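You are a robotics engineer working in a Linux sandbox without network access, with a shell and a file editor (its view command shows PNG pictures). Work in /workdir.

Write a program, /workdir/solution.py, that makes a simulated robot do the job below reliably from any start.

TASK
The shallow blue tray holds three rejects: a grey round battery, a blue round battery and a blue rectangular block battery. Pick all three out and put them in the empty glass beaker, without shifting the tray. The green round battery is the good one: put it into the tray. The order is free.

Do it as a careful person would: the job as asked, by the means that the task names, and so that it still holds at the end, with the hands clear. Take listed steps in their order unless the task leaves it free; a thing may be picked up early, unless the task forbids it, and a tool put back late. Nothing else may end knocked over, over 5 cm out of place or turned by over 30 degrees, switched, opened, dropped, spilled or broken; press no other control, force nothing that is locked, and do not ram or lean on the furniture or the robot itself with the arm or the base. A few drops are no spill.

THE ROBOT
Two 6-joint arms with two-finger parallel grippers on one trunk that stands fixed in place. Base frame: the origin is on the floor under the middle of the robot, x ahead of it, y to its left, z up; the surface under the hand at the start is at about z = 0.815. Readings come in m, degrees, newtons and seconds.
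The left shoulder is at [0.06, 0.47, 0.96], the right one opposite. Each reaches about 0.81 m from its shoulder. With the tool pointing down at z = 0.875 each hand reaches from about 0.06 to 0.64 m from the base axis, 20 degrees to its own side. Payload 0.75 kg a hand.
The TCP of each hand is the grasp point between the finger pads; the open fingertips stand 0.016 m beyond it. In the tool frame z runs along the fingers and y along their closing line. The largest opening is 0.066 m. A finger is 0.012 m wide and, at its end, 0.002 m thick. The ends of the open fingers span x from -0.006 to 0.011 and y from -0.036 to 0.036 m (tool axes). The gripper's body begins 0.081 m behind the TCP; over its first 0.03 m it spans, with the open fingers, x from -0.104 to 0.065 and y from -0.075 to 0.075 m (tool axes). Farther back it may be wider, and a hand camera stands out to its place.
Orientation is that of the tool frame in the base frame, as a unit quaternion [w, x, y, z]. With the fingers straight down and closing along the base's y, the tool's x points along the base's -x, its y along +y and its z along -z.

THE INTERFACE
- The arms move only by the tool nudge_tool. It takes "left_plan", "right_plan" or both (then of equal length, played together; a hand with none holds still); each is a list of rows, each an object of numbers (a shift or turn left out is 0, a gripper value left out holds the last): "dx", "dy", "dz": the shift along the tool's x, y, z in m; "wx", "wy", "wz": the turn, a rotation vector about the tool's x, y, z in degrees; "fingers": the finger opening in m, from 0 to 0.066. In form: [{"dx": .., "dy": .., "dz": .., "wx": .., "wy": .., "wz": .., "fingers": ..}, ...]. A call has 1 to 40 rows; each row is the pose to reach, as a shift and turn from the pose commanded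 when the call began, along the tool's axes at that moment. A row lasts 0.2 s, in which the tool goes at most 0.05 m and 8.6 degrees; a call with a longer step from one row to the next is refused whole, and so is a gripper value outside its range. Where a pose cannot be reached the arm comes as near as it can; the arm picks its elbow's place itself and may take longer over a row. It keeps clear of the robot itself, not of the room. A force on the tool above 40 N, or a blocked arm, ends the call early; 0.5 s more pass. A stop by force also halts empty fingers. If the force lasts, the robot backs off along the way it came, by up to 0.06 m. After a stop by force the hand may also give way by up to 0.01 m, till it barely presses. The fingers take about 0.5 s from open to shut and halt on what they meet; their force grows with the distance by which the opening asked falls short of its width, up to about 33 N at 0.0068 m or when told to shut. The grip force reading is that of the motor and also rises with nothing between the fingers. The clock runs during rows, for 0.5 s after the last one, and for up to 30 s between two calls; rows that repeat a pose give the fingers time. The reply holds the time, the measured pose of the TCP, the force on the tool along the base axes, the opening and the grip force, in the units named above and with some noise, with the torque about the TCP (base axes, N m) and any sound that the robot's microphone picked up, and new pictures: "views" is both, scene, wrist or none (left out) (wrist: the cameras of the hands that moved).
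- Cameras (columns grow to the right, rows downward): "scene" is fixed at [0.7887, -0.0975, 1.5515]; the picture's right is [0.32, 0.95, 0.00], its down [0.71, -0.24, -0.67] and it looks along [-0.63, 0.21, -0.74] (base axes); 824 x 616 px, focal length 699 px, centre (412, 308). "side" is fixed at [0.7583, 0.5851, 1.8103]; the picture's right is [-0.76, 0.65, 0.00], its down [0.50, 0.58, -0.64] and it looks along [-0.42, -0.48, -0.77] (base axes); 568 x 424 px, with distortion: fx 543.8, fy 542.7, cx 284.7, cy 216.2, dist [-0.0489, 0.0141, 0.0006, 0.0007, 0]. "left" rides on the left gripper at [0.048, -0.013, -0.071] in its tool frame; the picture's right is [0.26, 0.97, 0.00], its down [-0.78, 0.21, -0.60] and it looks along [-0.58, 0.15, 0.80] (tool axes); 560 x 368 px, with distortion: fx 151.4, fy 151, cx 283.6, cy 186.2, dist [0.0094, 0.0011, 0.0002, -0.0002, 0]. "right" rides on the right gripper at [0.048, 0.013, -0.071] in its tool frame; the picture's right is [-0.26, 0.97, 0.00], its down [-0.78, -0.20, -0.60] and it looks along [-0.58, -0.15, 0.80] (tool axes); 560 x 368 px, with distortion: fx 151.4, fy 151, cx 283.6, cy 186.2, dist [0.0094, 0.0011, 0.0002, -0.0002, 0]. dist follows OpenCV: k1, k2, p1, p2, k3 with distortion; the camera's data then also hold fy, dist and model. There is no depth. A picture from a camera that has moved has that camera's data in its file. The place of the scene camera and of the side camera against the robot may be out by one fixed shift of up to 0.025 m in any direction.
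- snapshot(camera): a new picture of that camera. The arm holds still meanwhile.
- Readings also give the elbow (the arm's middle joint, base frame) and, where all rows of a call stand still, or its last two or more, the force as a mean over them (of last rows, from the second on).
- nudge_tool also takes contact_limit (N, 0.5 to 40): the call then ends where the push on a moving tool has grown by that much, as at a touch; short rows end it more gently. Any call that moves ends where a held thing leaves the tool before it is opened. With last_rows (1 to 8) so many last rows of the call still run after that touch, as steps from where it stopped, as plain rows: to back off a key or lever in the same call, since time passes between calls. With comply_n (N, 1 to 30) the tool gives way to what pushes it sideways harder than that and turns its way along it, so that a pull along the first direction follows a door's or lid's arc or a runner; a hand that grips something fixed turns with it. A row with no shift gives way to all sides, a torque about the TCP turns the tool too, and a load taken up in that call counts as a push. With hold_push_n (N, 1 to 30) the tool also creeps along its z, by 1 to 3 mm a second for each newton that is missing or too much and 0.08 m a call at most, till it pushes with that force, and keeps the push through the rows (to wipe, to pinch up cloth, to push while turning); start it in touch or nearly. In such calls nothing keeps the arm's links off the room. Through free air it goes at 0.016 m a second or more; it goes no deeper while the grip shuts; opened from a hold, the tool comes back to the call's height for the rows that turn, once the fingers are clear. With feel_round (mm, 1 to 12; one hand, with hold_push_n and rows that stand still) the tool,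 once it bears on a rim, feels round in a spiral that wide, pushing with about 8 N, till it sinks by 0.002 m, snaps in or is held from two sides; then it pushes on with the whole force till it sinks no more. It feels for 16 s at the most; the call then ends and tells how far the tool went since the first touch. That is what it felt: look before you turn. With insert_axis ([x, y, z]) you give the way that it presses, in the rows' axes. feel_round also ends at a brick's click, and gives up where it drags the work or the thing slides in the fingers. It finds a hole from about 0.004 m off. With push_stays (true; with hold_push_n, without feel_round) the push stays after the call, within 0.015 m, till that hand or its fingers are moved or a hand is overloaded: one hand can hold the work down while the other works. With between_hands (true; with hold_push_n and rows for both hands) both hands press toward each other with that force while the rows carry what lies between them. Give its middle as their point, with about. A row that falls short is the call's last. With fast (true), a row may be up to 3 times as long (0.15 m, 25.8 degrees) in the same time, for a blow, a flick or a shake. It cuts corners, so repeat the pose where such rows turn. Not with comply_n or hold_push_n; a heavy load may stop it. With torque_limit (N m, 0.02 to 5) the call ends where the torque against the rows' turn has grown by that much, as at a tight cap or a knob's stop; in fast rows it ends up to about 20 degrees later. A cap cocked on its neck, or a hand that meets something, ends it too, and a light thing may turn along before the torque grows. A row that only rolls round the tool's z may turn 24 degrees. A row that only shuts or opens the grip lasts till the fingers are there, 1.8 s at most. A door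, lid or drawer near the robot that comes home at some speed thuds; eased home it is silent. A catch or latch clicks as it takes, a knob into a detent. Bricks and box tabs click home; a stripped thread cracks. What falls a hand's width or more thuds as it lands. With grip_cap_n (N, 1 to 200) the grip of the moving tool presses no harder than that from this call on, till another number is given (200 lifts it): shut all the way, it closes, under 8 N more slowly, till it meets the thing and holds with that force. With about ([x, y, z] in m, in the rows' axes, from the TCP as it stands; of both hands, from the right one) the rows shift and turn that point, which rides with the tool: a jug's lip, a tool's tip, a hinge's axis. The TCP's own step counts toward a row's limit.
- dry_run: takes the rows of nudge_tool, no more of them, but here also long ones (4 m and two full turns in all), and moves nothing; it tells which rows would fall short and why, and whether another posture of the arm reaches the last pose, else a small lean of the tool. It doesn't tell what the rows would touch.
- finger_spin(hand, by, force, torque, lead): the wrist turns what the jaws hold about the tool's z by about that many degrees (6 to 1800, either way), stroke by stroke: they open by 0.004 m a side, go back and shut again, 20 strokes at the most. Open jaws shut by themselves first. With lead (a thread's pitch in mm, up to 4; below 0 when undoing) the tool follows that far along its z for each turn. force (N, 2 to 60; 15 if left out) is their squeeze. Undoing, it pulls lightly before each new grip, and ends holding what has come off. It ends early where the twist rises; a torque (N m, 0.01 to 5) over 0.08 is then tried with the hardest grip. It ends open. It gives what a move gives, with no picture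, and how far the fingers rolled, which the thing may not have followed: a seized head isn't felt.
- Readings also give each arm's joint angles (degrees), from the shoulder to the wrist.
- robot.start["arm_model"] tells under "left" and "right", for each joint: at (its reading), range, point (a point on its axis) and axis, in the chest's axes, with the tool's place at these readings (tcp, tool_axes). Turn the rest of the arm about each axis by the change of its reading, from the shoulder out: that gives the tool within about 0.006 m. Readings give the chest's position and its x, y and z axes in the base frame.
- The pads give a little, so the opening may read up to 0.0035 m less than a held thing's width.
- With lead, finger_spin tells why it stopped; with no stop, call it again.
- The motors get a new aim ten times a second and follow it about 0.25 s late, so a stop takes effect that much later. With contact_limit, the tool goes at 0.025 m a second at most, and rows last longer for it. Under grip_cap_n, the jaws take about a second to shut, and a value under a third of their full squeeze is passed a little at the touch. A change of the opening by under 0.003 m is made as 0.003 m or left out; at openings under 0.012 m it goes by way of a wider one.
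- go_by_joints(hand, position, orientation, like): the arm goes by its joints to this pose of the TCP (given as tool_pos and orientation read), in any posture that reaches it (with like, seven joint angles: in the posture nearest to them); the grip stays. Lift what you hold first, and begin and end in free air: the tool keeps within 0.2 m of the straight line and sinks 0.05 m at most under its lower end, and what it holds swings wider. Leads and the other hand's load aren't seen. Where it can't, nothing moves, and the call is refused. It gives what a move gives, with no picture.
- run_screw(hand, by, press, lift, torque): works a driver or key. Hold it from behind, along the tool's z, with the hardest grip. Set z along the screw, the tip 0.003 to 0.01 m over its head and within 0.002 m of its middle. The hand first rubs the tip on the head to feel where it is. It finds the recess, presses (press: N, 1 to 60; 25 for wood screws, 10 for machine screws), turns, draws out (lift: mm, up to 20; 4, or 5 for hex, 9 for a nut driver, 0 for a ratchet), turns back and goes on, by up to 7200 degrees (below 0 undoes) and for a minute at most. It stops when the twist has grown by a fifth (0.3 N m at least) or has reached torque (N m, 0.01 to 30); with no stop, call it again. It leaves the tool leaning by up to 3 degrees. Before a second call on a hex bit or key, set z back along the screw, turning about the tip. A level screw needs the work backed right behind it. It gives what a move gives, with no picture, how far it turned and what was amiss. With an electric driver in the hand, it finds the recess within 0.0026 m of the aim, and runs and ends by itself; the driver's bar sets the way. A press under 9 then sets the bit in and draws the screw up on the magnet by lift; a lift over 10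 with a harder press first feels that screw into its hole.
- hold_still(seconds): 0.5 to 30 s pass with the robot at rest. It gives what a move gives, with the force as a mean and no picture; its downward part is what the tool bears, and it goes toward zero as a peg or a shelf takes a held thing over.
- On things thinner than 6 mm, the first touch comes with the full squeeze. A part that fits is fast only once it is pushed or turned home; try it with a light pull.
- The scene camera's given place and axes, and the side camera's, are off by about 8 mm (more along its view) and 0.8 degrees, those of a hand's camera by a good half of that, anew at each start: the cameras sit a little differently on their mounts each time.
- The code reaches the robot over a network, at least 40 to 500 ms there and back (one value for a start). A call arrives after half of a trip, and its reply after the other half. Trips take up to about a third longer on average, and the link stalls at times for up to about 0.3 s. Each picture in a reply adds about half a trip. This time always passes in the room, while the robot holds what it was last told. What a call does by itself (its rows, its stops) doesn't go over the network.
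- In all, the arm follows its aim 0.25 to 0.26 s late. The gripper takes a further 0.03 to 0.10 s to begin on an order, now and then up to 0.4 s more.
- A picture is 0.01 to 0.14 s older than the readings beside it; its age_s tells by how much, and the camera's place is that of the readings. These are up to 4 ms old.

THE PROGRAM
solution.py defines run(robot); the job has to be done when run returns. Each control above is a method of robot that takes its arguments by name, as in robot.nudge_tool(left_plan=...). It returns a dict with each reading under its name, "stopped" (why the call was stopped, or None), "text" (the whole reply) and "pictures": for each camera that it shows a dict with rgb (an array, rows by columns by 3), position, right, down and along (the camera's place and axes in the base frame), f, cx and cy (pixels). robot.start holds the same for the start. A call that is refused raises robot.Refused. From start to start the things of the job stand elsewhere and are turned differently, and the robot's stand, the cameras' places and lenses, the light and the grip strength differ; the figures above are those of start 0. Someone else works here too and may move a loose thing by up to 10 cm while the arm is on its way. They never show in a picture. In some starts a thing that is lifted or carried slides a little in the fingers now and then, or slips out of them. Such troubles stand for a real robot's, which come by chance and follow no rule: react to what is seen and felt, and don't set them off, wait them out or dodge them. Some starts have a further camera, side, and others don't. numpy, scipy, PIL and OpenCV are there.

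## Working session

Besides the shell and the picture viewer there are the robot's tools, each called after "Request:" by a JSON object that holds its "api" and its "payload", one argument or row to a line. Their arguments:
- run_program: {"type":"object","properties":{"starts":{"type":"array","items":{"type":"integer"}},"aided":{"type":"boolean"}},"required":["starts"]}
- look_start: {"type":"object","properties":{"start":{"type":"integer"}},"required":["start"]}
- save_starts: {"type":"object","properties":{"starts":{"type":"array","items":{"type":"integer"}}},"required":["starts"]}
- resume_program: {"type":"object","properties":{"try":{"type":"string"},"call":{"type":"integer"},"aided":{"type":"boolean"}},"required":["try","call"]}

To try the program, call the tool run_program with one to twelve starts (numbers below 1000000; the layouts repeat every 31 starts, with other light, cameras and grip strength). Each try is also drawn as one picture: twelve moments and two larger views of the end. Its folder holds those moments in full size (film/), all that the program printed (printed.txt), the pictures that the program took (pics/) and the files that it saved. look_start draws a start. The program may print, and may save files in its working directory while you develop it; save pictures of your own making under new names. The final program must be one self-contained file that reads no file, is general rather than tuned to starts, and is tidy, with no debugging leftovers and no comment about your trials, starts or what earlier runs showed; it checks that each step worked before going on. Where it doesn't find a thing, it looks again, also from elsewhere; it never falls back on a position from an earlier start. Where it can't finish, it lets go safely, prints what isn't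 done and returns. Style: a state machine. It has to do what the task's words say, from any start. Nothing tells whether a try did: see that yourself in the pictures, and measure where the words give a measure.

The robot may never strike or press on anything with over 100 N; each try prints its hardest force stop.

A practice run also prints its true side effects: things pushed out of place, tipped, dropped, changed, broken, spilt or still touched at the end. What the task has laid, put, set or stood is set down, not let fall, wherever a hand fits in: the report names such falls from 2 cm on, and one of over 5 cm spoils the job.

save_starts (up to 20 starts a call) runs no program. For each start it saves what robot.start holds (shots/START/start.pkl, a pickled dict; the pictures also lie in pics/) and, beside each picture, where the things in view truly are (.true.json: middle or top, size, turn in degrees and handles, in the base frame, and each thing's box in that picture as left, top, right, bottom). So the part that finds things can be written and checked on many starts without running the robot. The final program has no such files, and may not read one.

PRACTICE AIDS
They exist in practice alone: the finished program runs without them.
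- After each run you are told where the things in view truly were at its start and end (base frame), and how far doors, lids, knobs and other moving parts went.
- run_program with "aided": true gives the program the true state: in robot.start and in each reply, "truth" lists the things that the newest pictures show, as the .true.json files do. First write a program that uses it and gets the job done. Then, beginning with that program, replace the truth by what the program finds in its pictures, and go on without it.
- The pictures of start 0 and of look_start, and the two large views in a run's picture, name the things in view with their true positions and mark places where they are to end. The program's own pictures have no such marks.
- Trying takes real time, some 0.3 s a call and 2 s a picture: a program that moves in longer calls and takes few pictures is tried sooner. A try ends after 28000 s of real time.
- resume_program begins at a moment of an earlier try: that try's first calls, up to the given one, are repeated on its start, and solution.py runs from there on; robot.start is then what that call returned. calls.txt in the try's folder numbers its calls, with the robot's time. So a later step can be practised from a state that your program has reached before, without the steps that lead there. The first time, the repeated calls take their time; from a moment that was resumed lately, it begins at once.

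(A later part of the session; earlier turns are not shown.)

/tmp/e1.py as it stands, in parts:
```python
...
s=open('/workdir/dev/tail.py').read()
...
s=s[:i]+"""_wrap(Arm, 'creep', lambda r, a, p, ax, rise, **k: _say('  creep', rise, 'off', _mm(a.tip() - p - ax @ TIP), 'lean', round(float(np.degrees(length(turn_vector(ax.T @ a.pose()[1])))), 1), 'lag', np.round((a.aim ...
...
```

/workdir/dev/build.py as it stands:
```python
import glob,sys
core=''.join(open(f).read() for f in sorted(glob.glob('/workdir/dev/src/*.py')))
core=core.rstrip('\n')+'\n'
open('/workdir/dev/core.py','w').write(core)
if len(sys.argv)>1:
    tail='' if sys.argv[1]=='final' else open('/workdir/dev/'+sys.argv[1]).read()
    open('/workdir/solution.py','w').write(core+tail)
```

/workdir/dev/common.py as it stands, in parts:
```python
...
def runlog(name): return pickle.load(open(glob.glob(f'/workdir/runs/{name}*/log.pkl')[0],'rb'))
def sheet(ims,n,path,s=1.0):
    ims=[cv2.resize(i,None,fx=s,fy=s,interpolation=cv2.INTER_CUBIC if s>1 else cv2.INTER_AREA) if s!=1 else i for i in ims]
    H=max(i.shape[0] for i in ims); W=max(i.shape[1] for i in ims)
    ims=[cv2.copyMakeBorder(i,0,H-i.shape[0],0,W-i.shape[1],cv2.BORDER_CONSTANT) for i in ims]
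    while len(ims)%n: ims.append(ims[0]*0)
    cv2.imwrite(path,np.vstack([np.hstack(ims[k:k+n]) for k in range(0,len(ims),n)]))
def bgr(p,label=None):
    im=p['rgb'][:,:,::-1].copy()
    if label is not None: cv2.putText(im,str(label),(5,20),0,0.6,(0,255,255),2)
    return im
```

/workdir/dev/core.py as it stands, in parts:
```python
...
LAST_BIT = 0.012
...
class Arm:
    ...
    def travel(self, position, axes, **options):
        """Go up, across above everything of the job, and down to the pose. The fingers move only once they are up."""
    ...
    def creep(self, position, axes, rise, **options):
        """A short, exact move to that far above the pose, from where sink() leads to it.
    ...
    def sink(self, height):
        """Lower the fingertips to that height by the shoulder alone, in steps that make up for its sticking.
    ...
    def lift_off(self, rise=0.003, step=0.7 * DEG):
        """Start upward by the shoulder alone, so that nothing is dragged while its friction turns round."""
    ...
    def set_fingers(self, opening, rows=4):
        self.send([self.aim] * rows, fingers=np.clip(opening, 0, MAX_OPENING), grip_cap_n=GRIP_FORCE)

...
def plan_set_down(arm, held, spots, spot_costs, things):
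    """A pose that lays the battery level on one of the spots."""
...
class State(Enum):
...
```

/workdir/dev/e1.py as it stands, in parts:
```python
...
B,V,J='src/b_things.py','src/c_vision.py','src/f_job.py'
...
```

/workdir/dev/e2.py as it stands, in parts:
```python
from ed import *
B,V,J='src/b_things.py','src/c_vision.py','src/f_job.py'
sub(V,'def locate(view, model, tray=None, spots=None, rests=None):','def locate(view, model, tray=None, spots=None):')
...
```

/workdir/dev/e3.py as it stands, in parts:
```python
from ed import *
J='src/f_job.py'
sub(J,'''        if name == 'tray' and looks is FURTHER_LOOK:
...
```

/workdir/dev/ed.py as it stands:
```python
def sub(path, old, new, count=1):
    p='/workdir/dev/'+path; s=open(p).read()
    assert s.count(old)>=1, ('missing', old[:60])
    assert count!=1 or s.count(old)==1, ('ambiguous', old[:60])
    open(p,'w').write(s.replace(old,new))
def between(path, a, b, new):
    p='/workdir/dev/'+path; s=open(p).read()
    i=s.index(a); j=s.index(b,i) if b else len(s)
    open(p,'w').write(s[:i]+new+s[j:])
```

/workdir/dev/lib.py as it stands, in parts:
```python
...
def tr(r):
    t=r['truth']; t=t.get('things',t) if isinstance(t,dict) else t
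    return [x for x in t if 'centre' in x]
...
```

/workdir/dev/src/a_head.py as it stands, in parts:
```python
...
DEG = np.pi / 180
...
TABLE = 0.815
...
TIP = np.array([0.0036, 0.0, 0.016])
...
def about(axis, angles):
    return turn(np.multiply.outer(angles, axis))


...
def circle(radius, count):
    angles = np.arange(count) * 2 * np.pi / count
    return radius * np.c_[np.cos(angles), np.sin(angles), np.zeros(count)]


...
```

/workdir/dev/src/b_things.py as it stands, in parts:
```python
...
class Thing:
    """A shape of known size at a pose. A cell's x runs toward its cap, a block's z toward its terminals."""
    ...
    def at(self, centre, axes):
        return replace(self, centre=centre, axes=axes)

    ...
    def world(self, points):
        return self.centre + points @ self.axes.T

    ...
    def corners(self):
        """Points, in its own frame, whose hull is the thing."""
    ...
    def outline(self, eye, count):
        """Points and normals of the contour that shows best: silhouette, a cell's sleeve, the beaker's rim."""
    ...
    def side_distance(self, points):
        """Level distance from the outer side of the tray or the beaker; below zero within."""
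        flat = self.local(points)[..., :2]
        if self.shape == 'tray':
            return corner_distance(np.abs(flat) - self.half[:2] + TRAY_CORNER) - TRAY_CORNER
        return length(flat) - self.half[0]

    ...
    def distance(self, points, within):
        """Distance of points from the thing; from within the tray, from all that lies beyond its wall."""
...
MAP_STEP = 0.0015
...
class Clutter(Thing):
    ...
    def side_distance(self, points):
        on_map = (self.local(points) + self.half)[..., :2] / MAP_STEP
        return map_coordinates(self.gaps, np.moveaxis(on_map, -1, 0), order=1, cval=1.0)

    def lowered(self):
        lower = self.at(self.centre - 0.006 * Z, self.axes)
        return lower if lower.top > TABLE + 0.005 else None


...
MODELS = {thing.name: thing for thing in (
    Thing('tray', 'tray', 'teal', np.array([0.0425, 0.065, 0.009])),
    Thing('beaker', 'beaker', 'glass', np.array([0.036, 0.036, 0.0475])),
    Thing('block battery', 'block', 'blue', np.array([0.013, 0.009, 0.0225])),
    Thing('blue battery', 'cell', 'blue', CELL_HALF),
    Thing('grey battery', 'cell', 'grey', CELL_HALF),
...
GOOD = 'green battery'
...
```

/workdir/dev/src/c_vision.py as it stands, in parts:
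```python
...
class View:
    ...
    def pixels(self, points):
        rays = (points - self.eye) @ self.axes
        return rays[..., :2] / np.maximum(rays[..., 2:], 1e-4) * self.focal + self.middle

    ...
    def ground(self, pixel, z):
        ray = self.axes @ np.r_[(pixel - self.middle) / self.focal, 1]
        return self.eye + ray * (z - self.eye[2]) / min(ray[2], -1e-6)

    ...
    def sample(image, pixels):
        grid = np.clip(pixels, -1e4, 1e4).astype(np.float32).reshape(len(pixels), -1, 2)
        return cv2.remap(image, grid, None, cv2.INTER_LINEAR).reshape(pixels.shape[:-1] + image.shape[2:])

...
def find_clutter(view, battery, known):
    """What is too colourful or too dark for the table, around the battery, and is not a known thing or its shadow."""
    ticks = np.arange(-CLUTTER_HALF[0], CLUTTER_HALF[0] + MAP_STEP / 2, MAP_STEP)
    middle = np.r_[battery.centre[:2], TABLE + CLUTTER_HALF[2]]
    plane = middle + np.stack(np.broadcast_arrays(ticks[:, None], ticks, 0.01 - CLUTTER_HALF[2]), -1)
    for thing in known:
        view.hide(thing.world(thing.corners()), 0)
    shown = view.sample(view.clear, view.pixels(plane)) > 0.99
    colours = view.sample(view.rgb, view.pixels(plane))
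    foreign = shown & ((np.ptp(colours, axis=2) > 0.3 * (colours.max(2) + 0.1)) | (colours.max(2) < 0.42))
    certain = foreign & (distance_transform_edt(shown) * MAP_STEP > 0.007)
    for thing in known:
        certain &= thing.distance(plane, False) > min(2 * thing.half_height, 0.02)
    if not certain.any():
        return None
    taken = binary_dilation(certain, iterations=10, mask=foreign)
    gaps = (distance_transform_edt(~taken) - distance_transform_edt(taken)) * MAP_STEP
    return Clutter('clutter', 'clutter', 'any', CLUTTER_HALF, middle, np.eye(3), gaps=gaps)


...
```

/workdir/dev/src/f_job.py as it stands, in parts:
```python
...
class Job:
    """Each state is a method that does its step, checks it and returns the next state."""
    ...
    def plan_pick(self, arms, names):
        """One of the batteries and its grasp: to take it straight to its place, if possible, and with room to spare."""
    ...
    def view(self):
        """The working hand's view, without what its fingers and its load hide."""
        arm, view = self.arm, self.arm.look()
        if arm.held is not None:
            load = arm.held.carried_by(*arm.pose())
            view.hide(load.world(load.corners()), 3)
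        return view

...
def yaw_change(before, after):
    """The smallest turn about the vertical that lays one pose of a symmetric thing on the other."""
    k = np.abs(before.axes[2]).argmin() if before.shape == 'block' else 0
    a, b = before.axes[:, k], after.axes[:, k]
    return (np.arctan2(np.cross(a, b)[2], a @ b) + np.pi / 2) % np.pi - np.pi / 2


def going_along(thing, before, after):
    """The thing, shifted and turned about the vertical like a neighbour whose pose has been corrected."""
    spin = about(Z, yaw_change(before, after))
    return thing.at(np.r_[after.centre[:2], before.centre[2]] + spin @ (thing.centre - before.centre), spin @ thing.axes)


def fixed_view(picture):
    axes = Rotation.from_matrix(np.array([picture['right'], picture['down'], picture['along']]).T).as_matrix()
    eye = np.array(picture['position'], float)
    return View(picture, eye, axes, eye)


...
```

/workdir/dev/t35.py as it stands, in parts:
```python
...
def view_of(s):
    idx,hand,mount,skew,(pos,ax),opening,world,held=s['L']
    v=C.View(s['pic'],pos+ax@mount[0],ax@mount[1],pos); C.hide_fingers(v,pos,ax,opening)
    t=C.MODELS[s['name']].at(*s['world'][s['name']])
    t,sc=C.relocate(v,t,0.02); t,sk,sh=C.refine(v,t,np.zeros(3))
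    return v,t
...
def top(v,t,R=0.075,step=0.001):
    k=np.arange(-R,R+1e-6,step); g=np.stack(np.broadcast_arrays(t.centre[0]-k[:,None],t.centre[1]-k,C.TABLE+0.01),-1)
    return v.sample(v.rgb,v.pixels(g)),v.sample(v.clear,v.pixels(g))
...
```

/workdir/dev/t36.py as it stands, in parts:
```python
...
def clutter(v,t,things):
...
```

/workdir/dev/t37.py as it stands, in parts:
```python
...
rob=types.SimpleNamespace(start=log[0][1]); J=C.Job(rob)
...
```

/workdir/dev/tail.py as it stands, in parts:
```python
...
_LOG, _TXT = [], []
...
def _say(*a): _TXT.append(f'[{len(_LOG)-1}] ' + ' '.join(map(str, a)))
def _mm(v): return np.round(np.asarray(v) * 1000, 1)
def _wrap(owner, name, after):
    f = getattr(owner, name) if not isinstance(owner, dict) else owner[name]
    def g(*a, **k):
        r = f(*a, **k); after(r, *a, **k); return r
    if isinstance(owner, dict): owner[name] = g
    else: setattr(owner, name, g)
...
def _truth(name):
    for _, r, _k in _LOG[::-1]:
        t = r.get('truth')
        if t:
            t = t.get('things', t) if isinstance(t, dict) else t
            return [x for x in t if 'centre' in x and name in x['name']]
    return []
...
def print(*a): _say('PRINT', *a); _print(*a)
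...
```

View /workdir/out/a.png

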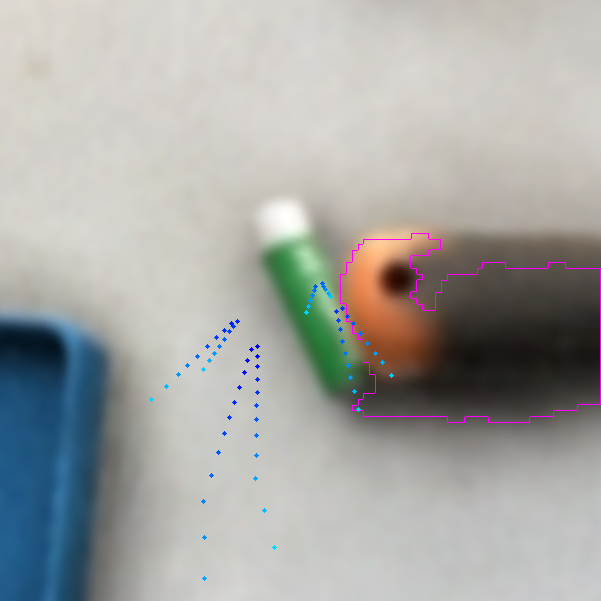

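```bash
cd /workdir/dev; python - <<'EOF'
from ed import *
between('src/c_vision.py',"    colours = view.sample(view.rgb, view.pixels(plane))","    for thing in known:\n        certain",'''    colours = view.sample(view.rgb, view.pixels(plane))
    level = colours.max(2)
    colourful = np.ptp(colours, axis=2) > 0.3 * (level + 0.1)
    certain = (colourful | (level < 0.55)) & (distance_transform_edt(shown) * MAP_STEP > 0.007)
''')
sub('src/c_vision.py',"mask=foreign)","mask=shown & (colourful | (level < 0.42)))")
sub('src/f_job.py',"""    spin = about(Z, yaw_change(before, after))
    return thing.at(np.r_[after.centre[:2], before.centre[2]] + spin @ (thing.centre - before.centre), spin @ thing.axes)
""","""    spin, shift = about(Z, yaw_change(before, after)), (after.centre - before.centre) * [1, 1, 0]
    return thing.at(before.centre + shift + spin @ (thing.centre - before.centre), spin @ thing.axes)
""")
EOF
python build.py; cat > t38.py <<'EOF'
from t35 import *
import time,types
from multiprocessing import Pool
log=runlog('034_start151'); rob=types.SimpleNamespace(start=log[0][1])
def desc(p): return None if p is None else f'{p.arm.name[0]} w{p.opening*1000:.0f} c{p.cost:.1f}'
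def one(s):
    v,t=view_of(s); J=C.Job(rob)
    J.overviews={n:C.fixed_view(rob.start['pictures'][n]) for n in ('scene','side')}
    J.world={n:C.MODELS[n].at(*p) for n,p in s['world'].items()}; J.world[t.name]=t
    if 'beaker' not in J.world: return None
    cl=C.find_clutter(v,t,J.world.values())
    if cl is None: return None
    a=J.plan_pick(J.arms,[t.name])[1]; t.clutter=cl
    while True:
        b=J.plan_pick(J.arms,[t.name])[1]
        if b is not None or t.clutter is None: break
        t.clutter=t.clutter.lowered()
    return s['run'],t.name,round(float(cl.side_distance(t.world(t.corners())).min())*1000),desc(a),desc(b),None if t.clutter is None else round((t.clutter.top-C.TABLE)*1000)
with Pool(4) as p: R=p.map(one,S)
print(len(R),sum(r is not None for r in R),'with clutter')
for r in R:
    if r and r[3]!=r[4]: print(r)
EOF
python t38.py; python t37.py
```

```text
148 74 with clutter
('017_start20', 'green battery', 21, 'l w34 c0.9', 'r w34 c2.8', 32)
('018_start35', 'grey battery', 2, 'l w34 c8.3', 'l w59 c18.9', 32)
('018_start35', 'grey battery', 5, 'r w34 c5.1', 'r w34 c5.3', 32)
('018_start35', 'grey battery', 22, 'l w34 c7.5', 'l w34 c8.2', 32)
('018_start37', 'green battery', 17, 'l w34 c1.0', 'l w34 c2.6', 32)
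('020_start35', 'blue battery', 2, 'l w34 c6.8', 'l w34 c7.3', 32)
('020_start35', 'blue battery', 1, 'l w34 c6.8', 'l w59 c14.1', 32)
('021_start31', 'green battery', 16, 'l w34 c3.2', 'l w34 c3.4', 32)
('024_start29', 'green battery', 25, 'r w34 c1.8', 'r w34 c2.2', 32)
('025_start26', 'blue battery', 9, 'l w34 c17.6', 'l w23 c18.9', 32)
('025_start26', 'blue battery', 7, 'r w34 c12.7', 'l w23 c22.3', 32)
('025_start26', 'blue battery', 6, 'r w34 c10.3', 'l w23 c39.1', 32)
('025_start26', 'blue battery', 5, 'r w34 c10.9', 'l w59 c24.8', 32)
('025_start7', 'blue battery', 24, 'l w34 c2.4', 'l w34 c2.9', 32)
('026_start7', 'grey battery', 10, 'l w34 c2.5', 'r w34 c13.8', 32)
('026_start9', 'blue battery', 13, 'l w34 c5.0', 'l w23 c19.2', 32)
('026_start9', 'grey battery', 11, 'r w34 c4.3', 'l w23 c19.8', 32)
('026_start9', 'grey battery', 9, 'r w34 c3.8', 'r w23 c16.8', 32)
('026_start9', 'grey battery', 11, 'r w34 c4.2', 'l w23 c20.7', 32)
('026_start9', 'grey battery', 17, 'r w34 c3.5', 'r w23 c17.2', 32)
('030_start113', 'green battery', 19, 'l w34 c0.9', 'r w34 c3.2', 32)
('031_start124', 'green battery', 21, 'l w34 c3.4', 'l w34 c3.6', 32)
('031_start130', 'green battery', 16, 'l w34 c1.0', 'l w34 c3.4', 32)
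('032_start144', 'green battery', 17, 'l w34 c0.9', 'r w34 c4.0', 32)
[593.3 -67.5 822. ] [546.5  20.2 824. ]
top 0.03200000000000003 time 0.8
top 0.026000000000000023 time 0.8
top 0.020000000000000018 time 0.9
right 0.023 27.079390228884108 lean 40.91674018124664 roll -20.924832427638318 [ 2.2 -0.  18.1]
```

```bash
cd /workdir/dev; cat > t39.py <<'EOF'
from t35 import *
ims=[]
for s in S:
    if s['name']==C.GOOD: continue
    v,t=view_of(s); w={n:C.MODELS[n].at(*p) for n,p in s['world'].items()}; w[t.name]=t
    rgb,_=top(v,t,step=0.00075)
    cl=C.find_clutter(v,t,w.values())
    if cl is None or cl.side_distance(t.world(t.corners())).min()>0.022: continue
    im=np.ascontiguousarray((np.clip(rgb[:,:,::-1]*0.85,0,1)*255).astype(np.uint8))
    m=cv2.resize((cl.gaps<0).astype(np.uint8)[::-1,::-1],im.shape[:2],interpolation=0)
    cv2.drawContours(im,cv2.findContours(m,cv2.RETR_LIST,cv2.CHAIN_APPROX_NONE)[0],-1,(255,0,255),1)
    for th in w.values():
        for q in v.pixels(th.outline(v.eye,40)[0]):
            g=v.ground(q,C.TABLE+0.01); cv2.circle(im,(int(100-(g[1]-t.centre[1])/0.00075),int(100-(g[0]-t.centre[0])/0.00075)),1,(0,255,255),-1)
    cv2.putText(im,s['run']+' '+s['name'][:4],(2,11),0,0.4,(0,0,255),1); ims.append(im)
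sheet(ims,7,'/workdir/out/a.png')
EOF
python t39.py
```

```text
(no output)
```

View /workdir/out/a.png

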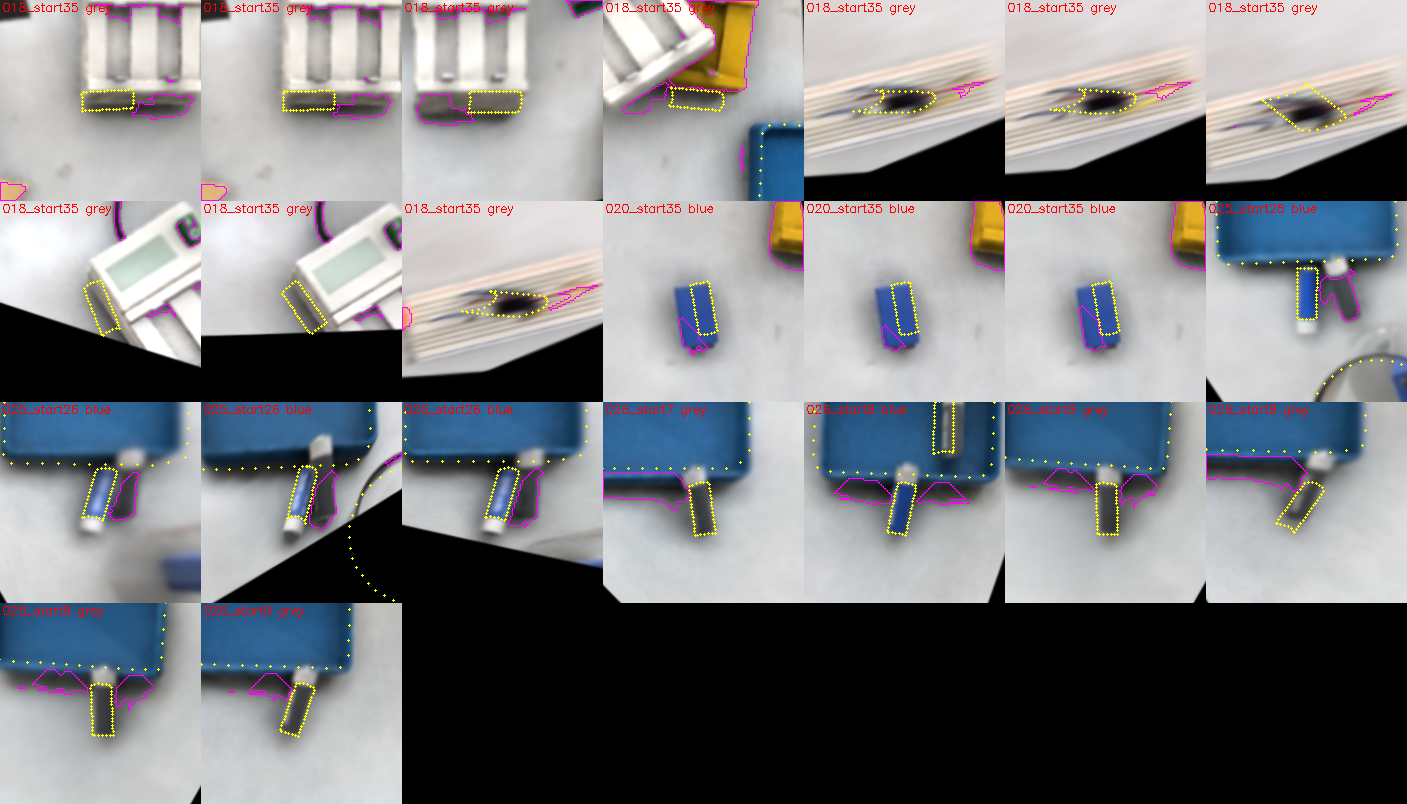

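```bash
cd /workdir/dev; python - <<'EOF'
from ed import *
between('src/c_vision.py',"    certain = (colourful","    if not certain.any():",'''    lit = np.all([thing.distance(plane, False) > min(3 * thing.half_height, 0.03) for thing in known], axis=0)
    certain = (colourful | (lit & (level < 0.55))) & (distance_transform_edt(shown) * MAP_STEP > 0.007)
''')
sub('src/c_vision.py',"iterations=10","iterations=12")
EOF
python build.py; python t38.py | grep -v "018_start35\|020_start35"; python t37.py; python - <<'EOF'
import cv2
a=cv2.imread('/workdir/out/a.png'); cv2.imwrite('/workdir/out/a.png',cv2.resize(a,(400,400),interpolation=cv2.INTER_AREA))
EOF
```

```text
148 63 with clutter
('017_start20', 'green battery', 21, 'l w34 c0.9', 'r w34 c2.8', 32)
('018_start37', 'green battery', 19, 'l w34 c1.0', 'l w34 c2.6', 32)
('021_start31', 'green battery', 18, 'l w34 c3.2', 'l w34 c3.4', 32)
('024_start29', 'green battery', 25, 'r w34 c1.8', 'r w34 c2.2', 32)
('025_start26', 'blue battery', 18, 'l w34 c17.6', 'l w34 c21.4', 32)
('026_start7', 'grey battery', 5, 'l w34 c2.5', 'l w34 c14.4', 32)
('030_start113', 'green battery', 20, 'l w34 c0.9', 'l w34 c3.0', 32)
('031_start124', 'green battery', 21, 'l w34 c3.4', 'l w34 c3.6', 32)
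('031_start130', 'green battery', 16, 'l w34 c1.0', 'l w34 c2.8', 32)
('032_start144', 'green battery', 19, 'l w34 c0.9', 'l w34 c3.9', 32)
[593.3 -67.5 822. ] [546.5  20.2 824. ]
top 0.03200000000000003 time 0.7
top 0.026000000000000023 time 0.7
top 0.020000000000000018 time 0.8
right 0.023 27.079390228884108 lean 40.91674018124664 roll -20.924832427638318 [ 2.2 -0.  18.1]
```

View /workdir/out/a.png

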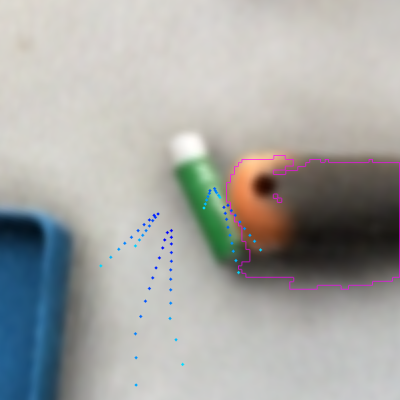

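```bash
cd /workdir/dev; python - <<'EOF'
from lib import *
st=runlog('034_start151')[0][1]
tail=open('tail.py').read()
tail+=f'''
_MODEL = {json.dumps(st['arm_model'])}
_run2 = run
def run(robot):
    s = robot.start
    s.setdefault('arm_model', _MODEL); s.setdefault('chest position', {list(map(float,st['chest position']))})
    s['pictures'] = {{n: robot.snapshot(camera=n)['pictures'][n] for n in ('scene', 'side', 'left', 'right')}}
    init = Job.__init__
    def _init(j, r): init(j, r); j.to_do = [GOOD]
    Job.__init__ = _init
    _run2(robot)
_wrap(Job, 'note_clutter', lambda r, j, v, n, p: _say('  clutter', None if j.world[n].clutter is None else _mm(j.world[n].clutter.side_distance(j.world[n].world(j.world[n].corners())).min())))
_wrap(Clutter, 'lowered', lambda r, c: _say('  lowered', _mm(c.top - TABLE - 0.006)))
'''
open('tail_resume.py','w').write(tail)
EOF
python build.py tail_resume.py
```

```text
(no output)
```

Request:
{"api": "resume_program", "payload": {
  "try": "033_start151",
  "call": 105,
  "aided": true
}}

```text
start 151: the program crashed; ended at 204 s after 0 calls; force stops 0; side effects: none; picture: runs/035_start151/film.png
truly, at the start (base frame, m): block battery middle [0.549, 0.087, 0.843], turned 0.0 degrees; lab beaker middle [0.344, 0.074, 0.862], turned 133.0 degrees; rechargeable battery middle [0.54, 0.016, 0.826], turned 0.0 degrees; rechargeable battery middle [0.54, 0.048, 0.826], turned 0.0 degrees; rechargeable battery middle [0.51, -0.055, 0.822], turned 34.0 degrees; battery tray top [0.54, 0.05, 0.818], turned -90.0 degrees; battery tray middle [0.54, 0.05, 0.824], turned -90.0 degrees; cross screwdriver middle [0.6, -0.18, 0.83], turned -84.0 degrees
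truly, at the end (base frame, m): block battery middle [0.335, 0.078, 0.843], turned -41.0 degrees; lab beaker middle [0.343, 0.064, 0.862], turned 130.0 degrees; rechargeable battery middle [0.348, 0.06, 0.836], turned 28.0 degrees; rechargeable battery middle [0.336, 0.057, 0.826], turned -36.0 degrees; rechargeable battery middle [0.593, -0.066, 0.822], turned 30.0 degrees; battery tray top [0.54, 0.05, 0.818], turned -90.0 degrees; spray bottle trigger middle [0.69, -0.473, 1.04], turned to -0.0 degrees (shut 0.0, open 20.0); kitchen scale tare button middle [0.614, 0.465, 0.834], slid to -0.0 (shut 0.0, open 0.002); music kit middle [0.409, -0.734, 0.827], turned -90.0 degrees; plywood offcut middle [0.62, 0.41, 0.818], turned -40.0 degrees; spray bottle middle [0.677, -0.439, 0.95], turned 110.0 degrees
truly, parts that move: kitchen scale tare button slides from 0 (shut) to 2 (open) mm: -0 at the start, -0 to -0 on the way, -0 at the end; tester spring contact slides from 0 (shut) to 4 (open) mm: -0 at the start, -0 to -0 on the way, -0 at the end; test key slides from 0 (shut) to 2 (open) mm: -0 at the start, -0 to -0 on the way, -0 at the end; right spring contact slides from 0 (shut) to 4 (open) mm: -0 at the start, -0 to -0 on the way, -0 at the end; left spring contact slides from 0 (shut) to 4 (open) mm: -0 at the start, -0 to -0 on the way, -0 at the end; spray bottle trigger turns from 0 (shut) to 20 (open) degrees: -0 at the start, -0 to -0 on the way, -0 at the end
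n _run_module_as_main
  File "<frozen runpy>", line 88, in _run_code
          ~~~~~~~~~~~~~~^^^^^^^^^^^^^^^
  File "<frozen runpy>", line 294, in run_path
  File "<frozen runpy>", line 98, in _run_module_code
  File "<frozen runpy>", line 88, in _run_code
  File "solution.py", line 1816, in <module>
    _MODEL = {"left": {"at": [59.79, 12.18, 0.0, 62.78, 0.05, 105.69, 59.7], "range": [[-175.0, 175.0], [-104.0, 70.0], [0.0, 0.0], [2.0, 178.0], [-175.0, 175.0], [-105.0, 126.0], [-175.0, 175.0]], "point": [[0.06, 0.47, -0.048], [0.06, 0.47, 0.0], [0.06, 0.47, 0.0], [0.1211, 0.365, 0.2807], [0.2183, 0.1981, 0.3326], [0.2669, 0.1146, 0.3586], [0.2662, 0.1156, 0.2538]], "axis": [[0.0, 0.0, -1.0], [0.8642, 0.5032, 0.0], [0.0, 0.0, 0.0], [0.8642, 0.5032, 0.0], [-0.4859, 0.8346, -0.2596], [0.8643, 0.503, -0.0008], [0.0063, -0.0093, 0.9999]], "slides": [false, false, false, false, false, false, false], "tcp": [0.2657, 0.1165, 0.1588], "tool_axes": [[-1.0, 0.0011, 0.0055], [0.0011, 1.0, 0.0093], [-0.0055, 0.0093, -0.9999]]}, "right": {"at": [60.47, 18.08, 0.0, 58.73, 0.0, 103.95, 60.47], "range": [[-175.0, 175.0], [-104.0, 70.0], [0.0, 0.0], [2.0, 178.0], [-175.0, 175.0], [-105.0, 126.0], [-175.0, 175.0]], "point": [[0.06, -0.47, -0.0481], [0.06, -0.47, 0.0], [0.06, -0.47, 0.0], [0.1338, -0.3397, 0.2667], [0.2298, -0.1703, 0.3123], [0.2778, -0.0856, 0.3352], [0.2771, -0.0868, 0.2304]], "axis": [[0.0, 0.0, 1.0], [-0.8701, 0.4929, 0.0], [0.0, 0.0, 0.0], [-0.8701, 0.4929, 0.0], [0.4799, 0.8471, 0.2282], [-0.8701, 0.4929, 0.0001], [-0.0066, -0.0115, -0.9999]], "slides": [false, false, false, false, false, false, false], "tcp": [0.2765, -0.0879, 0.1354], "tool_axes": [[-1.0, 0.0009, 0.0058], [0.0008, 0.9999, -0.0116], [-0.0058, -0.0115, -0.9999]]}}
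                                                                                                                                                                                                                                                                                                                                                                                                                                                                                                                                                                           ^^^^^
NameError: name 'false' is not defined. Did you mean: 'False'?
```

```bash
cd /workdir/dev; sed -i 's/false/False/g' tail_resume.py; python build.py tail_resume.py; python -c "import runpy; runpy.run_path('/workdir/solution.py')"
```

```text
(no output)
```

Request:
{"api": "resume_program", "payload": {
  "try": "033_start151",
  "call": 105,
  "aided": true
}}

```text
start 151: the program ran to its end; ended at 379 s after 91 calls; force stops 0; side effects: none; picture: runs/036_start151/film.png
truly, at the start (base frame, m): block battery middle [0.549, 0.087, 0.843], turned 0.0 degrees; lab beaker middle [0.344, 0.074, 0.862], turned 133.0 degrees; rechargeable battery middle [0.54, 0.016, 0.826], turned 0.0 degrees; rechargeable battery middle [0.54, 0.048, 0.826], turned 0.0 degrees; rechargeable battery middle [0.51, -0.055, 0.822], turned 34.0 degrees; battery tray top [0.54, 0.05, 0.818], turned -90.0 degrees; battery tray middle [0.54, 0.05, 0.824], turned -90.0 degrees; cross screwdriver middle [0.6, -0.18, 0.83], turned -84.0 degrees
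truly, at the end (base frame, m): block battery middle [0.335, 0.078, 0.843], turned -41.0 degrees; lab beaker middle [0.343, 0.064, 0.862], turned 130.0 degrees; rechargeable battery middle [0.538, 0.024, 0.826], turned 49.0 degrees; battery tray top [0.54, 0.05, 0.818], turned -90.0 degrees; spray bottle trigger middle [0.69, -0.473, 1.04], turned to -0.0 degrees (shut 0.0, open 20.0); music kit middle [0.409, -0.734, 0.827], turned -90.0 degrees; kitchen scale tare button middle [0.614, 0.465, 0.834], slid to -0.0 (shut 0.0, open 0.002); spray bottle middle [0.677, -0.439, 0.95], turned 110.0 degrees; plywood offcut middle [0.62, 0.41, 0.818], turned -40.0 degrees
truly, parts that move: kitchen scale tare button slides from 0 (shut) to 2 (open) mm: -0 at the start, -0 to -0 on the way, -0 at the end; spray bottle trigger turns from 0 (shut) to 20 (open) degrees: -0 at the start, -0 to -0 on the way, -0 at the end; tester spring contact slides from 0 (shut) to 4 (open) mm: -0 at the start, -0 to -0 on the way, -0 at the end; test key slides from 0 (shut) to 2 (open) mm: -0 at the start, -0 to -0 on the way, -0 at the end; right spring contact slides from 0 (shut) to 4 (open) mm: -0 at the start, -0 to -0 on the way, -0 at the end; left spring contact slides from 0 (shut) to 4 (open) mm: -0 at the start, -0 to -0 on the way, -0 at the end; charger switch turns from -12 (shut) to 12 (open) degrees: -12 at the start, -12 to -12 on the way, -12 at the end
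Setback: the green battery is no longer where it was
Done: the three rejects are in the beaker and the green battery is in the tray.
```

```bash
cd /workdir/dev; grep -v "refine\|travel\|lift lag" /workdir/runs/036_start151/trace.txt | cut -c1-150 | sed -n 3,70p; python - <<'EOF'
from lib import *
log=runlog('036_start151'); last=None; ims=[]
for i,(n,r,k) in enumerate(log):
    c=[(x['centre'],x.get('turn')) for x in (tr(r) if r.get('truth') else []) if 'screwdriver' in x['name']]
    if c and c!=last: print(i,c); last=c
    if 'right' in (r.get('pictures') or {}) and i>8: ims.append(bgr(r['pictures']['right'],i))
sheet(ims[:12],4,'/workdir/out/a.jpg',0.75)
EOF
```

```text
[5]   restate right [ 0.02  0.27 -1.09  0.02  0.35 -0.09]
[7]   mount right [-0.1 -4.7  7.6] 0.87
[8] == PREPARE -> SURVEY right None t 214 w 0.066  
[11]   accept tray 0.62 True armskew [ 3.1 -3.1  4.1]
[12]   accept beaker 0.76 True armskew [ 6.5 -3.1  4.1]
[14]   accept green battery 0.85 True armskew [-0.9 -0.   0. ]
[14]   clutter 2.8
[14] == SURVEY -> CHOOSE right None t 235 w 0.066  
[14]   lowered 26.0
[14] == CHOOSE -> CHOOSE right None t 235 w 0.066  
[14] == CHOOSE -> APPROACH right green battery t 235 w 0.066 cost 23.4 lean 41 roll -21 
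[15]   accept green battery 0.82 True armskew [ 4.7 -0.   0. ]
[17] == APPROACH -> GRASP right green battery t 245 w 0.0235  
[18]   creep 0.028 off [-0.5  1.7 23.3] lean 2.3 lag [-0.27 -0.97  0.11 -0.05 -0.71 -0.31] [0 1 1 1 0 0]
[18]   accept green battery 0.77 True armskew [ 6.3 -0.   0. ]
[19]   creep 0.012 off [ 1.3  1.6 13.7] lean 1.7 lag [-0.25 -0.7  -0.01 -0.19 -0.83  0.14] [0 1 1 0 0 1]
[19]   accept green battery 0.57 True armskew [ 9.4 -0.   0. ]
[20]   line_up False off [ 2.9  3.3 16.6] lag [-0.11 -0.72 -0.61 -0.42  0.09  0.13] [0 1 1 0 0 1]
[20]   line_up True off [ 2.9  3.2 16.7] lag [-0.11 -0.72 -0.61 -0.42  0.09  0.13] [0 1 1 0 0 1]
[29]   sink left 9.6 off [3.4 2.4 9.7] lag [-2.2  -0.72] STUCK
[32] PRINT Setback: the green battery is no longer where it was
[32] == GRASP -> SURVEY right green battery t 265 w 0.0235  [('battery', [0.54, 0.05, 0.824]), ('lab bea', [0.343, 0.064, 0.862])]
[37]   accept tray 0.74 True armskew [ 0.7 -4.6  5.2]
[39]   accept beaker 0.77 True armskew [ 3.9 -4.6  5.2]
[41]   accept green battery 0.88 True armskew [ 7.5 -0.   0. ]
[41]   clutter 2.5
[41] == SURVEY -> CHOOSE right green battery t 295 w 0.066  
[41]   lowered 26.0
[41] == CHOOSE -> CHOOSE right None t 295 w 0.066  
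[41] == CHOOSE -> APPROACH right green battery t 295 w 0.066 cost 25.1 lean 41 roll -21 
[42]   accept green battery 0.92 True armskew [ 5.4 -0.   0. ]
[44] == APPROACH -> GRASP right green battery t 305 w 0.0232  
[45]   creep 0.028 off [-0.9  1.3 20.5] lean 3.9 lag [-0.17 -1.02  0.12 -0.4  -0.46  0.17] [0 1 1 1 0 0]
[45]   accept green battery 0.7 True armskew [ 6.4 -0.   0. ]
[46]   creep 0.012 off [ 2.5  3.  15.7] lean 2.8 lag [-0.23 -0.83  0.28 -0.19 -0.43  0.17] [0 1 1 0 0 1]
[46]   accept green battery 0.63 True armskew [ 6.9 -0.   0. ]
[46]   line_up True off [ 1.6  2.8 16.2] lag [-0.23 -0.83  0.28 -0.19 -0.43  0.17] [0 1 1 0 0 1]
[57]   sink left 7.2 off [0.6 1.9 7.3] lag [-2.2  -0.83] STUCK
[61] == GRASP -> CARRY right green battery t 328 w 0.0127  [('battery', [0.54, 0.05, 0.824]), ('lab bea', [0.343, 0.064, 0.862])]
[63]   accept tray 0.71 True armskew [ 3.4 -1.3 -2.3]
[63] == CARRY -> RELEASE right green battery t 335 w 0.0127 cost 0.5 lean 32 roll 0 
[64]   creep 0.03 off [-1.7  0.1 24.3] lean 1.3 lag [-0.27 -0.78 -0.1   0.3  -0.73 -0.16] [0 1 1 1 0 0]
[64]   accept tray 1.0 True armskew [ 3.5 -1.4 -2.3]
[65]   creep 0.012 off [1.2 0.9 9.6] lean 1.4 lag [-0.3  -1.19  0.43  0.53 -1.31 -0.39] [0 1 1 1 0 0]
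[65]   line_up True off [1.4 1.1 8.9] lag [-0.3  -1.19  0.43  0.53 -1.31 -0.39] [0 1 1 1 0 0]
[73]   sink left -3.6 off [ 2.1 -0.9 -3.6] lag [-2.2  -1.19] 
[80]   sink left 0.4 off [3.4 0.6 0.8] lag [-3.35 -1.34] 
[80]   settled 0.8
[82] == RELEASE -> VERIFY right green battery t 359 w 0.0198  [('battery', [0.54, 0.05, 0.824]), ('lab bea', [0.343, 0.064, 0.862])]
[85]   accept tray 0.62 True armskew [-0.2 -5.3  6. ]
[85]   accept green battery 0.94 True armskew [-0.2 -5.3  6. ]
[85] == VERIFY -> CHOOSE left green battery t 372 w 0.0658  [('battery', [0.54, 0.05, 0.824]), ('lab bea', [0.343, 0.064, 0.862])]
[85] == CHOOSE -> FINISH left green battery t 372 w 0.0658 cost 0.5 lean 32 roll 0 
[87] == FINISH -> DONE left green battery t 379 w 0.0658  
[87] PRINT Done: the three rejects are in the beaker and the green battery is in the tray.
11 [([0.6, -0.18, 0.83], None)]
22 [([0.6, -0.18, 0.831], None)]
24 [([0.6, -0.18, 0.83], None)]
```

View /workdir/out/a.jpg

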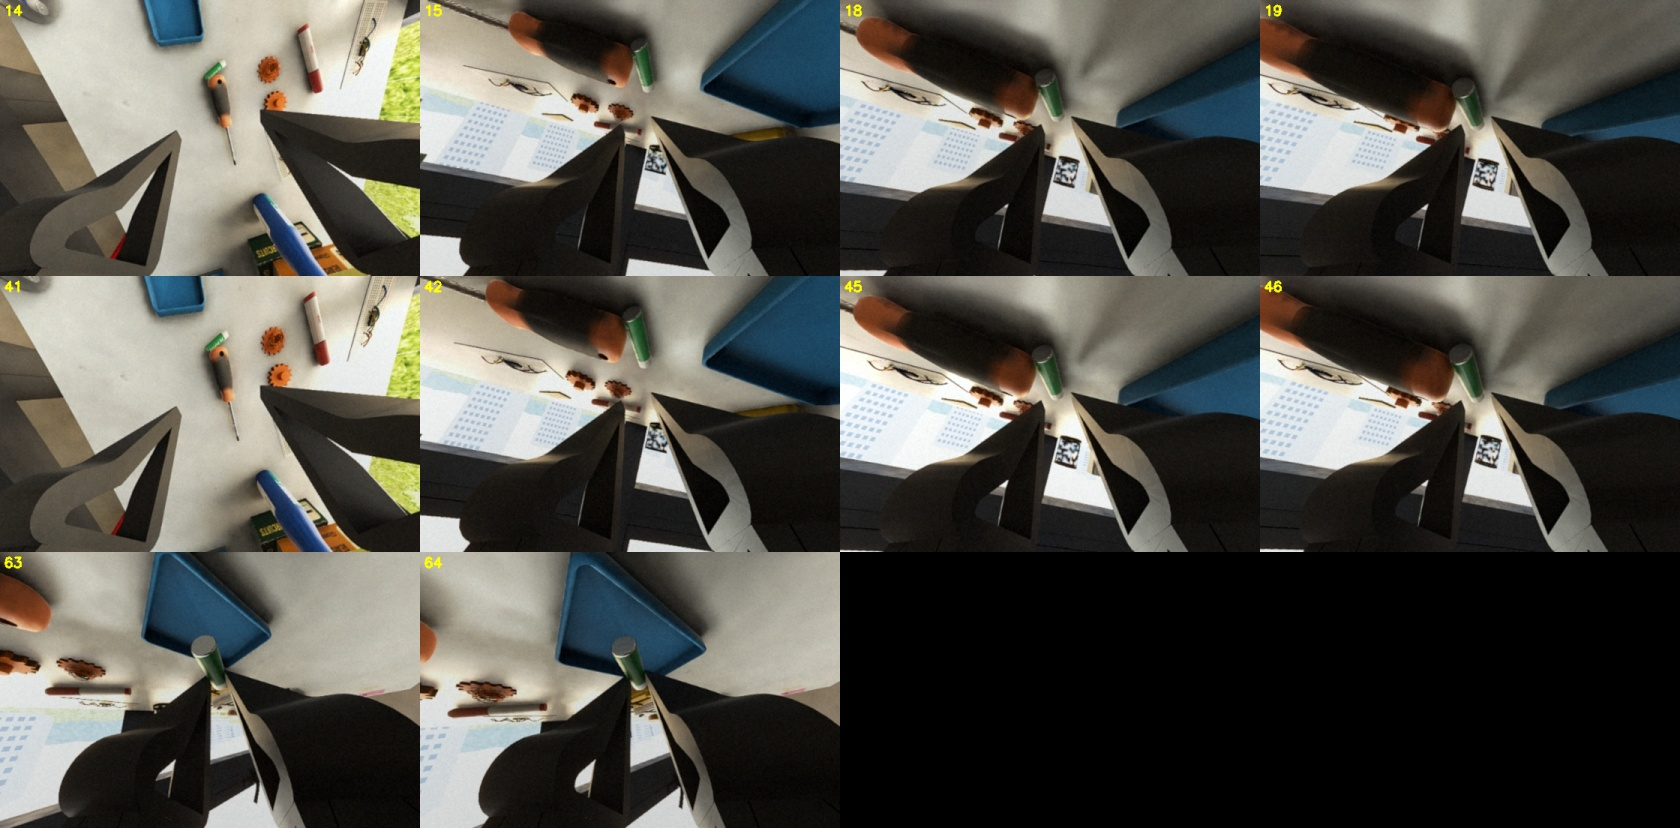

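```bash
cd /workdir/dev; cat > /workdir/solution.py <<'EOF'
def run(robot):
    for k in range(2):
        r = robot.snapshot(camera='side')
        t = r['truth']; t = t.get('things', t) if isinstance(t, dict) else t
        print([x for x in t if 'screw' in x['name']])
        robot.hold_still(seconds=10)
EOF
```

```text
(no output)
```

Request:
{"api": "resume_program", "payload": {
  "try": "033_start151",
  "call": 135,
  "aided": true
}}

```text
start 151: the program ran to its end; ended at 286 s after 4 calls; force stops 0; side effects: screwdriver was pushed out of place; cell is still touched; picture: runs/037_start151/film.png
truly, at the start (base frame, m): block battery middle [0.549, 0.087, 0.843], turned 0.0 degrees; lab beaker middle [0.344, 0.074, 0.862], turned 133.0 degrees; rechargeable battery middle [0.54, 0.016, 0.826], turned 0.0 degrees; rechargeable battery middle [0.54, 0.048, 0.826], turned 0.0 degrees; rechargeable battery middle [0.51, -0.055, 0.822], turned 34.0 degrees; battery tray top [0.54, 0.05, 0.818], turned -90.0 degrees; battery tray middle [0.54, 0.05, 0.824], turned -90.0 degrees; cross screwdriver middle [0.6, -0.18, 0.83], turned -84.0 degrees
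truly, at the end (base frame, m): lab beaker middle [0.343, 0.064, 0.862], turned 130.0 degrees; rechargeable battery middle [0.513, 0.021, 0.884], turned 49.0 degrees; battery tray top [0.54, 0.05, 0.818], turned -90.0 degrees; battery tray middle [0.54, 0.05, 0.824], turned -90.0 degrees; tester spring contact middle [0.621, 0.157, 0.841], slid to -0.0 (shut 0.0, open 0.004); battery tester middle [0.67, 0.15, 0.829], turned -98.0 degrees; test key middle [0.692, 0.147, 0.844], slid to -0.0 (shut 0.0, open 0.002); cross screwdriver middle [0.631, -0.175, 0.831], turned -57.0 degrees; failed print middle [0.71, -0.08, 0.823], turned -90.0 degrees; printed gear middle [0.72, -0.15, 0.826], turned -90.0 degrees; marker pen middle [0.8, -0.08, 0.824], turned -70.0 degrees; right spring contact middle [0.711, 0.282, 0.841], slid to -0.0 (shut 0.0, open 0.004); left spring contact middle [0.711, 0.318, 0.841], slid to -0.0 (shut 0.0, open 0.004); battery charger middle [0.76, 0.3, 0.829], turned -90.0 degrees; charger switch middle [0.795, 0.273, 0.846], turned to -12.0 degrees (shut -12.0, open 12.0); soldered prototype board middle [0.74, -0.28, 0.821], turned -76.0 degrees
truly, parts that move: kitchen scale tare button slides from 0 (shut) to 2 (open) mm: -0 at the start, -0 to -0 on the way, -0 at the end; tester spring contact slides from 0 (shut) to 4 (open) mm: -0 at the start, -0 to -0 on the way, -0 at the end; test key slides from 0 (shut) to 2 (open) mm: -0 at the start, -0 to -0 on the way, -0 at the end; right spring contact slides from 0 (shut) to 4 (open) mm: -0 at the start, -0 to -0 on the way, -0 at the end; left spring contact slides from 0 (shut) to 4 (open) mm: -0 at the start, -0 to -0 on the way, -0 at the end; charger switch turns from -12 (shut)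 to 12 (open) degrees: -12 at the start, -12 to -12 on the way, -12 at the end
[{'name': 'cross screwdriver', 'centre': [0.631, -0.175, 0.831], 'size': [0.204, 0.034, 0.031], 'yaw': -57.0, 'tilt': 43, 'foot_top_z': [0.805, 0.856], 'handles': [[0.6, -0.128, 0.832]]}]
[{'name': 'cross screwdriver', 'centre': [0.631, -0.175, 0.831], 'size': [0.204, 0.034, 0.031], 'yaw': -57.0, 'tilt': 43, 'foot_top_z': [0.805, 0.856], 'handles': [[0.6, -0.128, 0.832]]}]
```

```bash
cd /workdir/dev; cp tail.py tail_near.py; cat >> tail_near.py <<'EOF'
_wrap(Job, 'note_clutter', lambda r, j, v, n, p: _say('  clutter', None if j.world[n].clutter is None else _mm(j.world[n].clutter.side_distance(j.world[n].world(j.world[n].corners())).min())))
_wrap(Clutter, 'lowered', lambda r, c: _say('  lowered', _mm(c.top - TABLE - 0.006)))
_init0 = Job.__init__
def _init(j, r): _init0(j, r); j.to_do = [GOOD]; j.laid = False
Job.__init__ = _init
_carry = Job.carry
def _near(j):
    if j.laid: return _carry(j)
    a = j.arm; rng = np.random.default_rng(int(abs(a.q.sum()) * 1e6))
    tray = np.array(_LOG[0][1]['truth'] and [x for x in _truth('battery tray')][0]['centre'])
    handle = Thing('h', 'cell', 'x', np.array([0.053, 0.016, 0.016]), np.r_[tray[:2] + [0.055, -0.18], TABLE + 0.016], about(Z, -84 * DEG))
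    spots = handle.centre * [1, 1, 0] + TABLE * Z + np.c_[rng.uniform(-.06, .02, 400), rng.uniform(-.08, .09, 400), np.zeros(400)]
    d = handle.distance(spots + 0.012 * Z, False); spots = spots[(d > 0.016) & (d < 0.026)][:12]
    plan = plan_set_down(a, a.held, spots, np.arange(len(spots)) * 2.0, [handle, j.world['tray'], j.world['beaker']])
    if plan is None: j.laid = True; print('no lay'); return _carry(j)
    a.travel(plan.position + 0.04 * Z, plan.axes); a.creep(plan.position, plan.axes, LAST_BIT); a.sink((plan.position + plan.axes @ TIP)[2])
    a.held = None; a.set_fingers(plan.opening); a.lift_off(); j.laid = True; j.world.clear()
    _say('LAID', _mm(handle.distance(plan.position + plan.axes @ TIP, False)))
    return State.SURVEY
Job.carry = _near
EOF
python build.py tail_near.py
```

```text
(no output)
```

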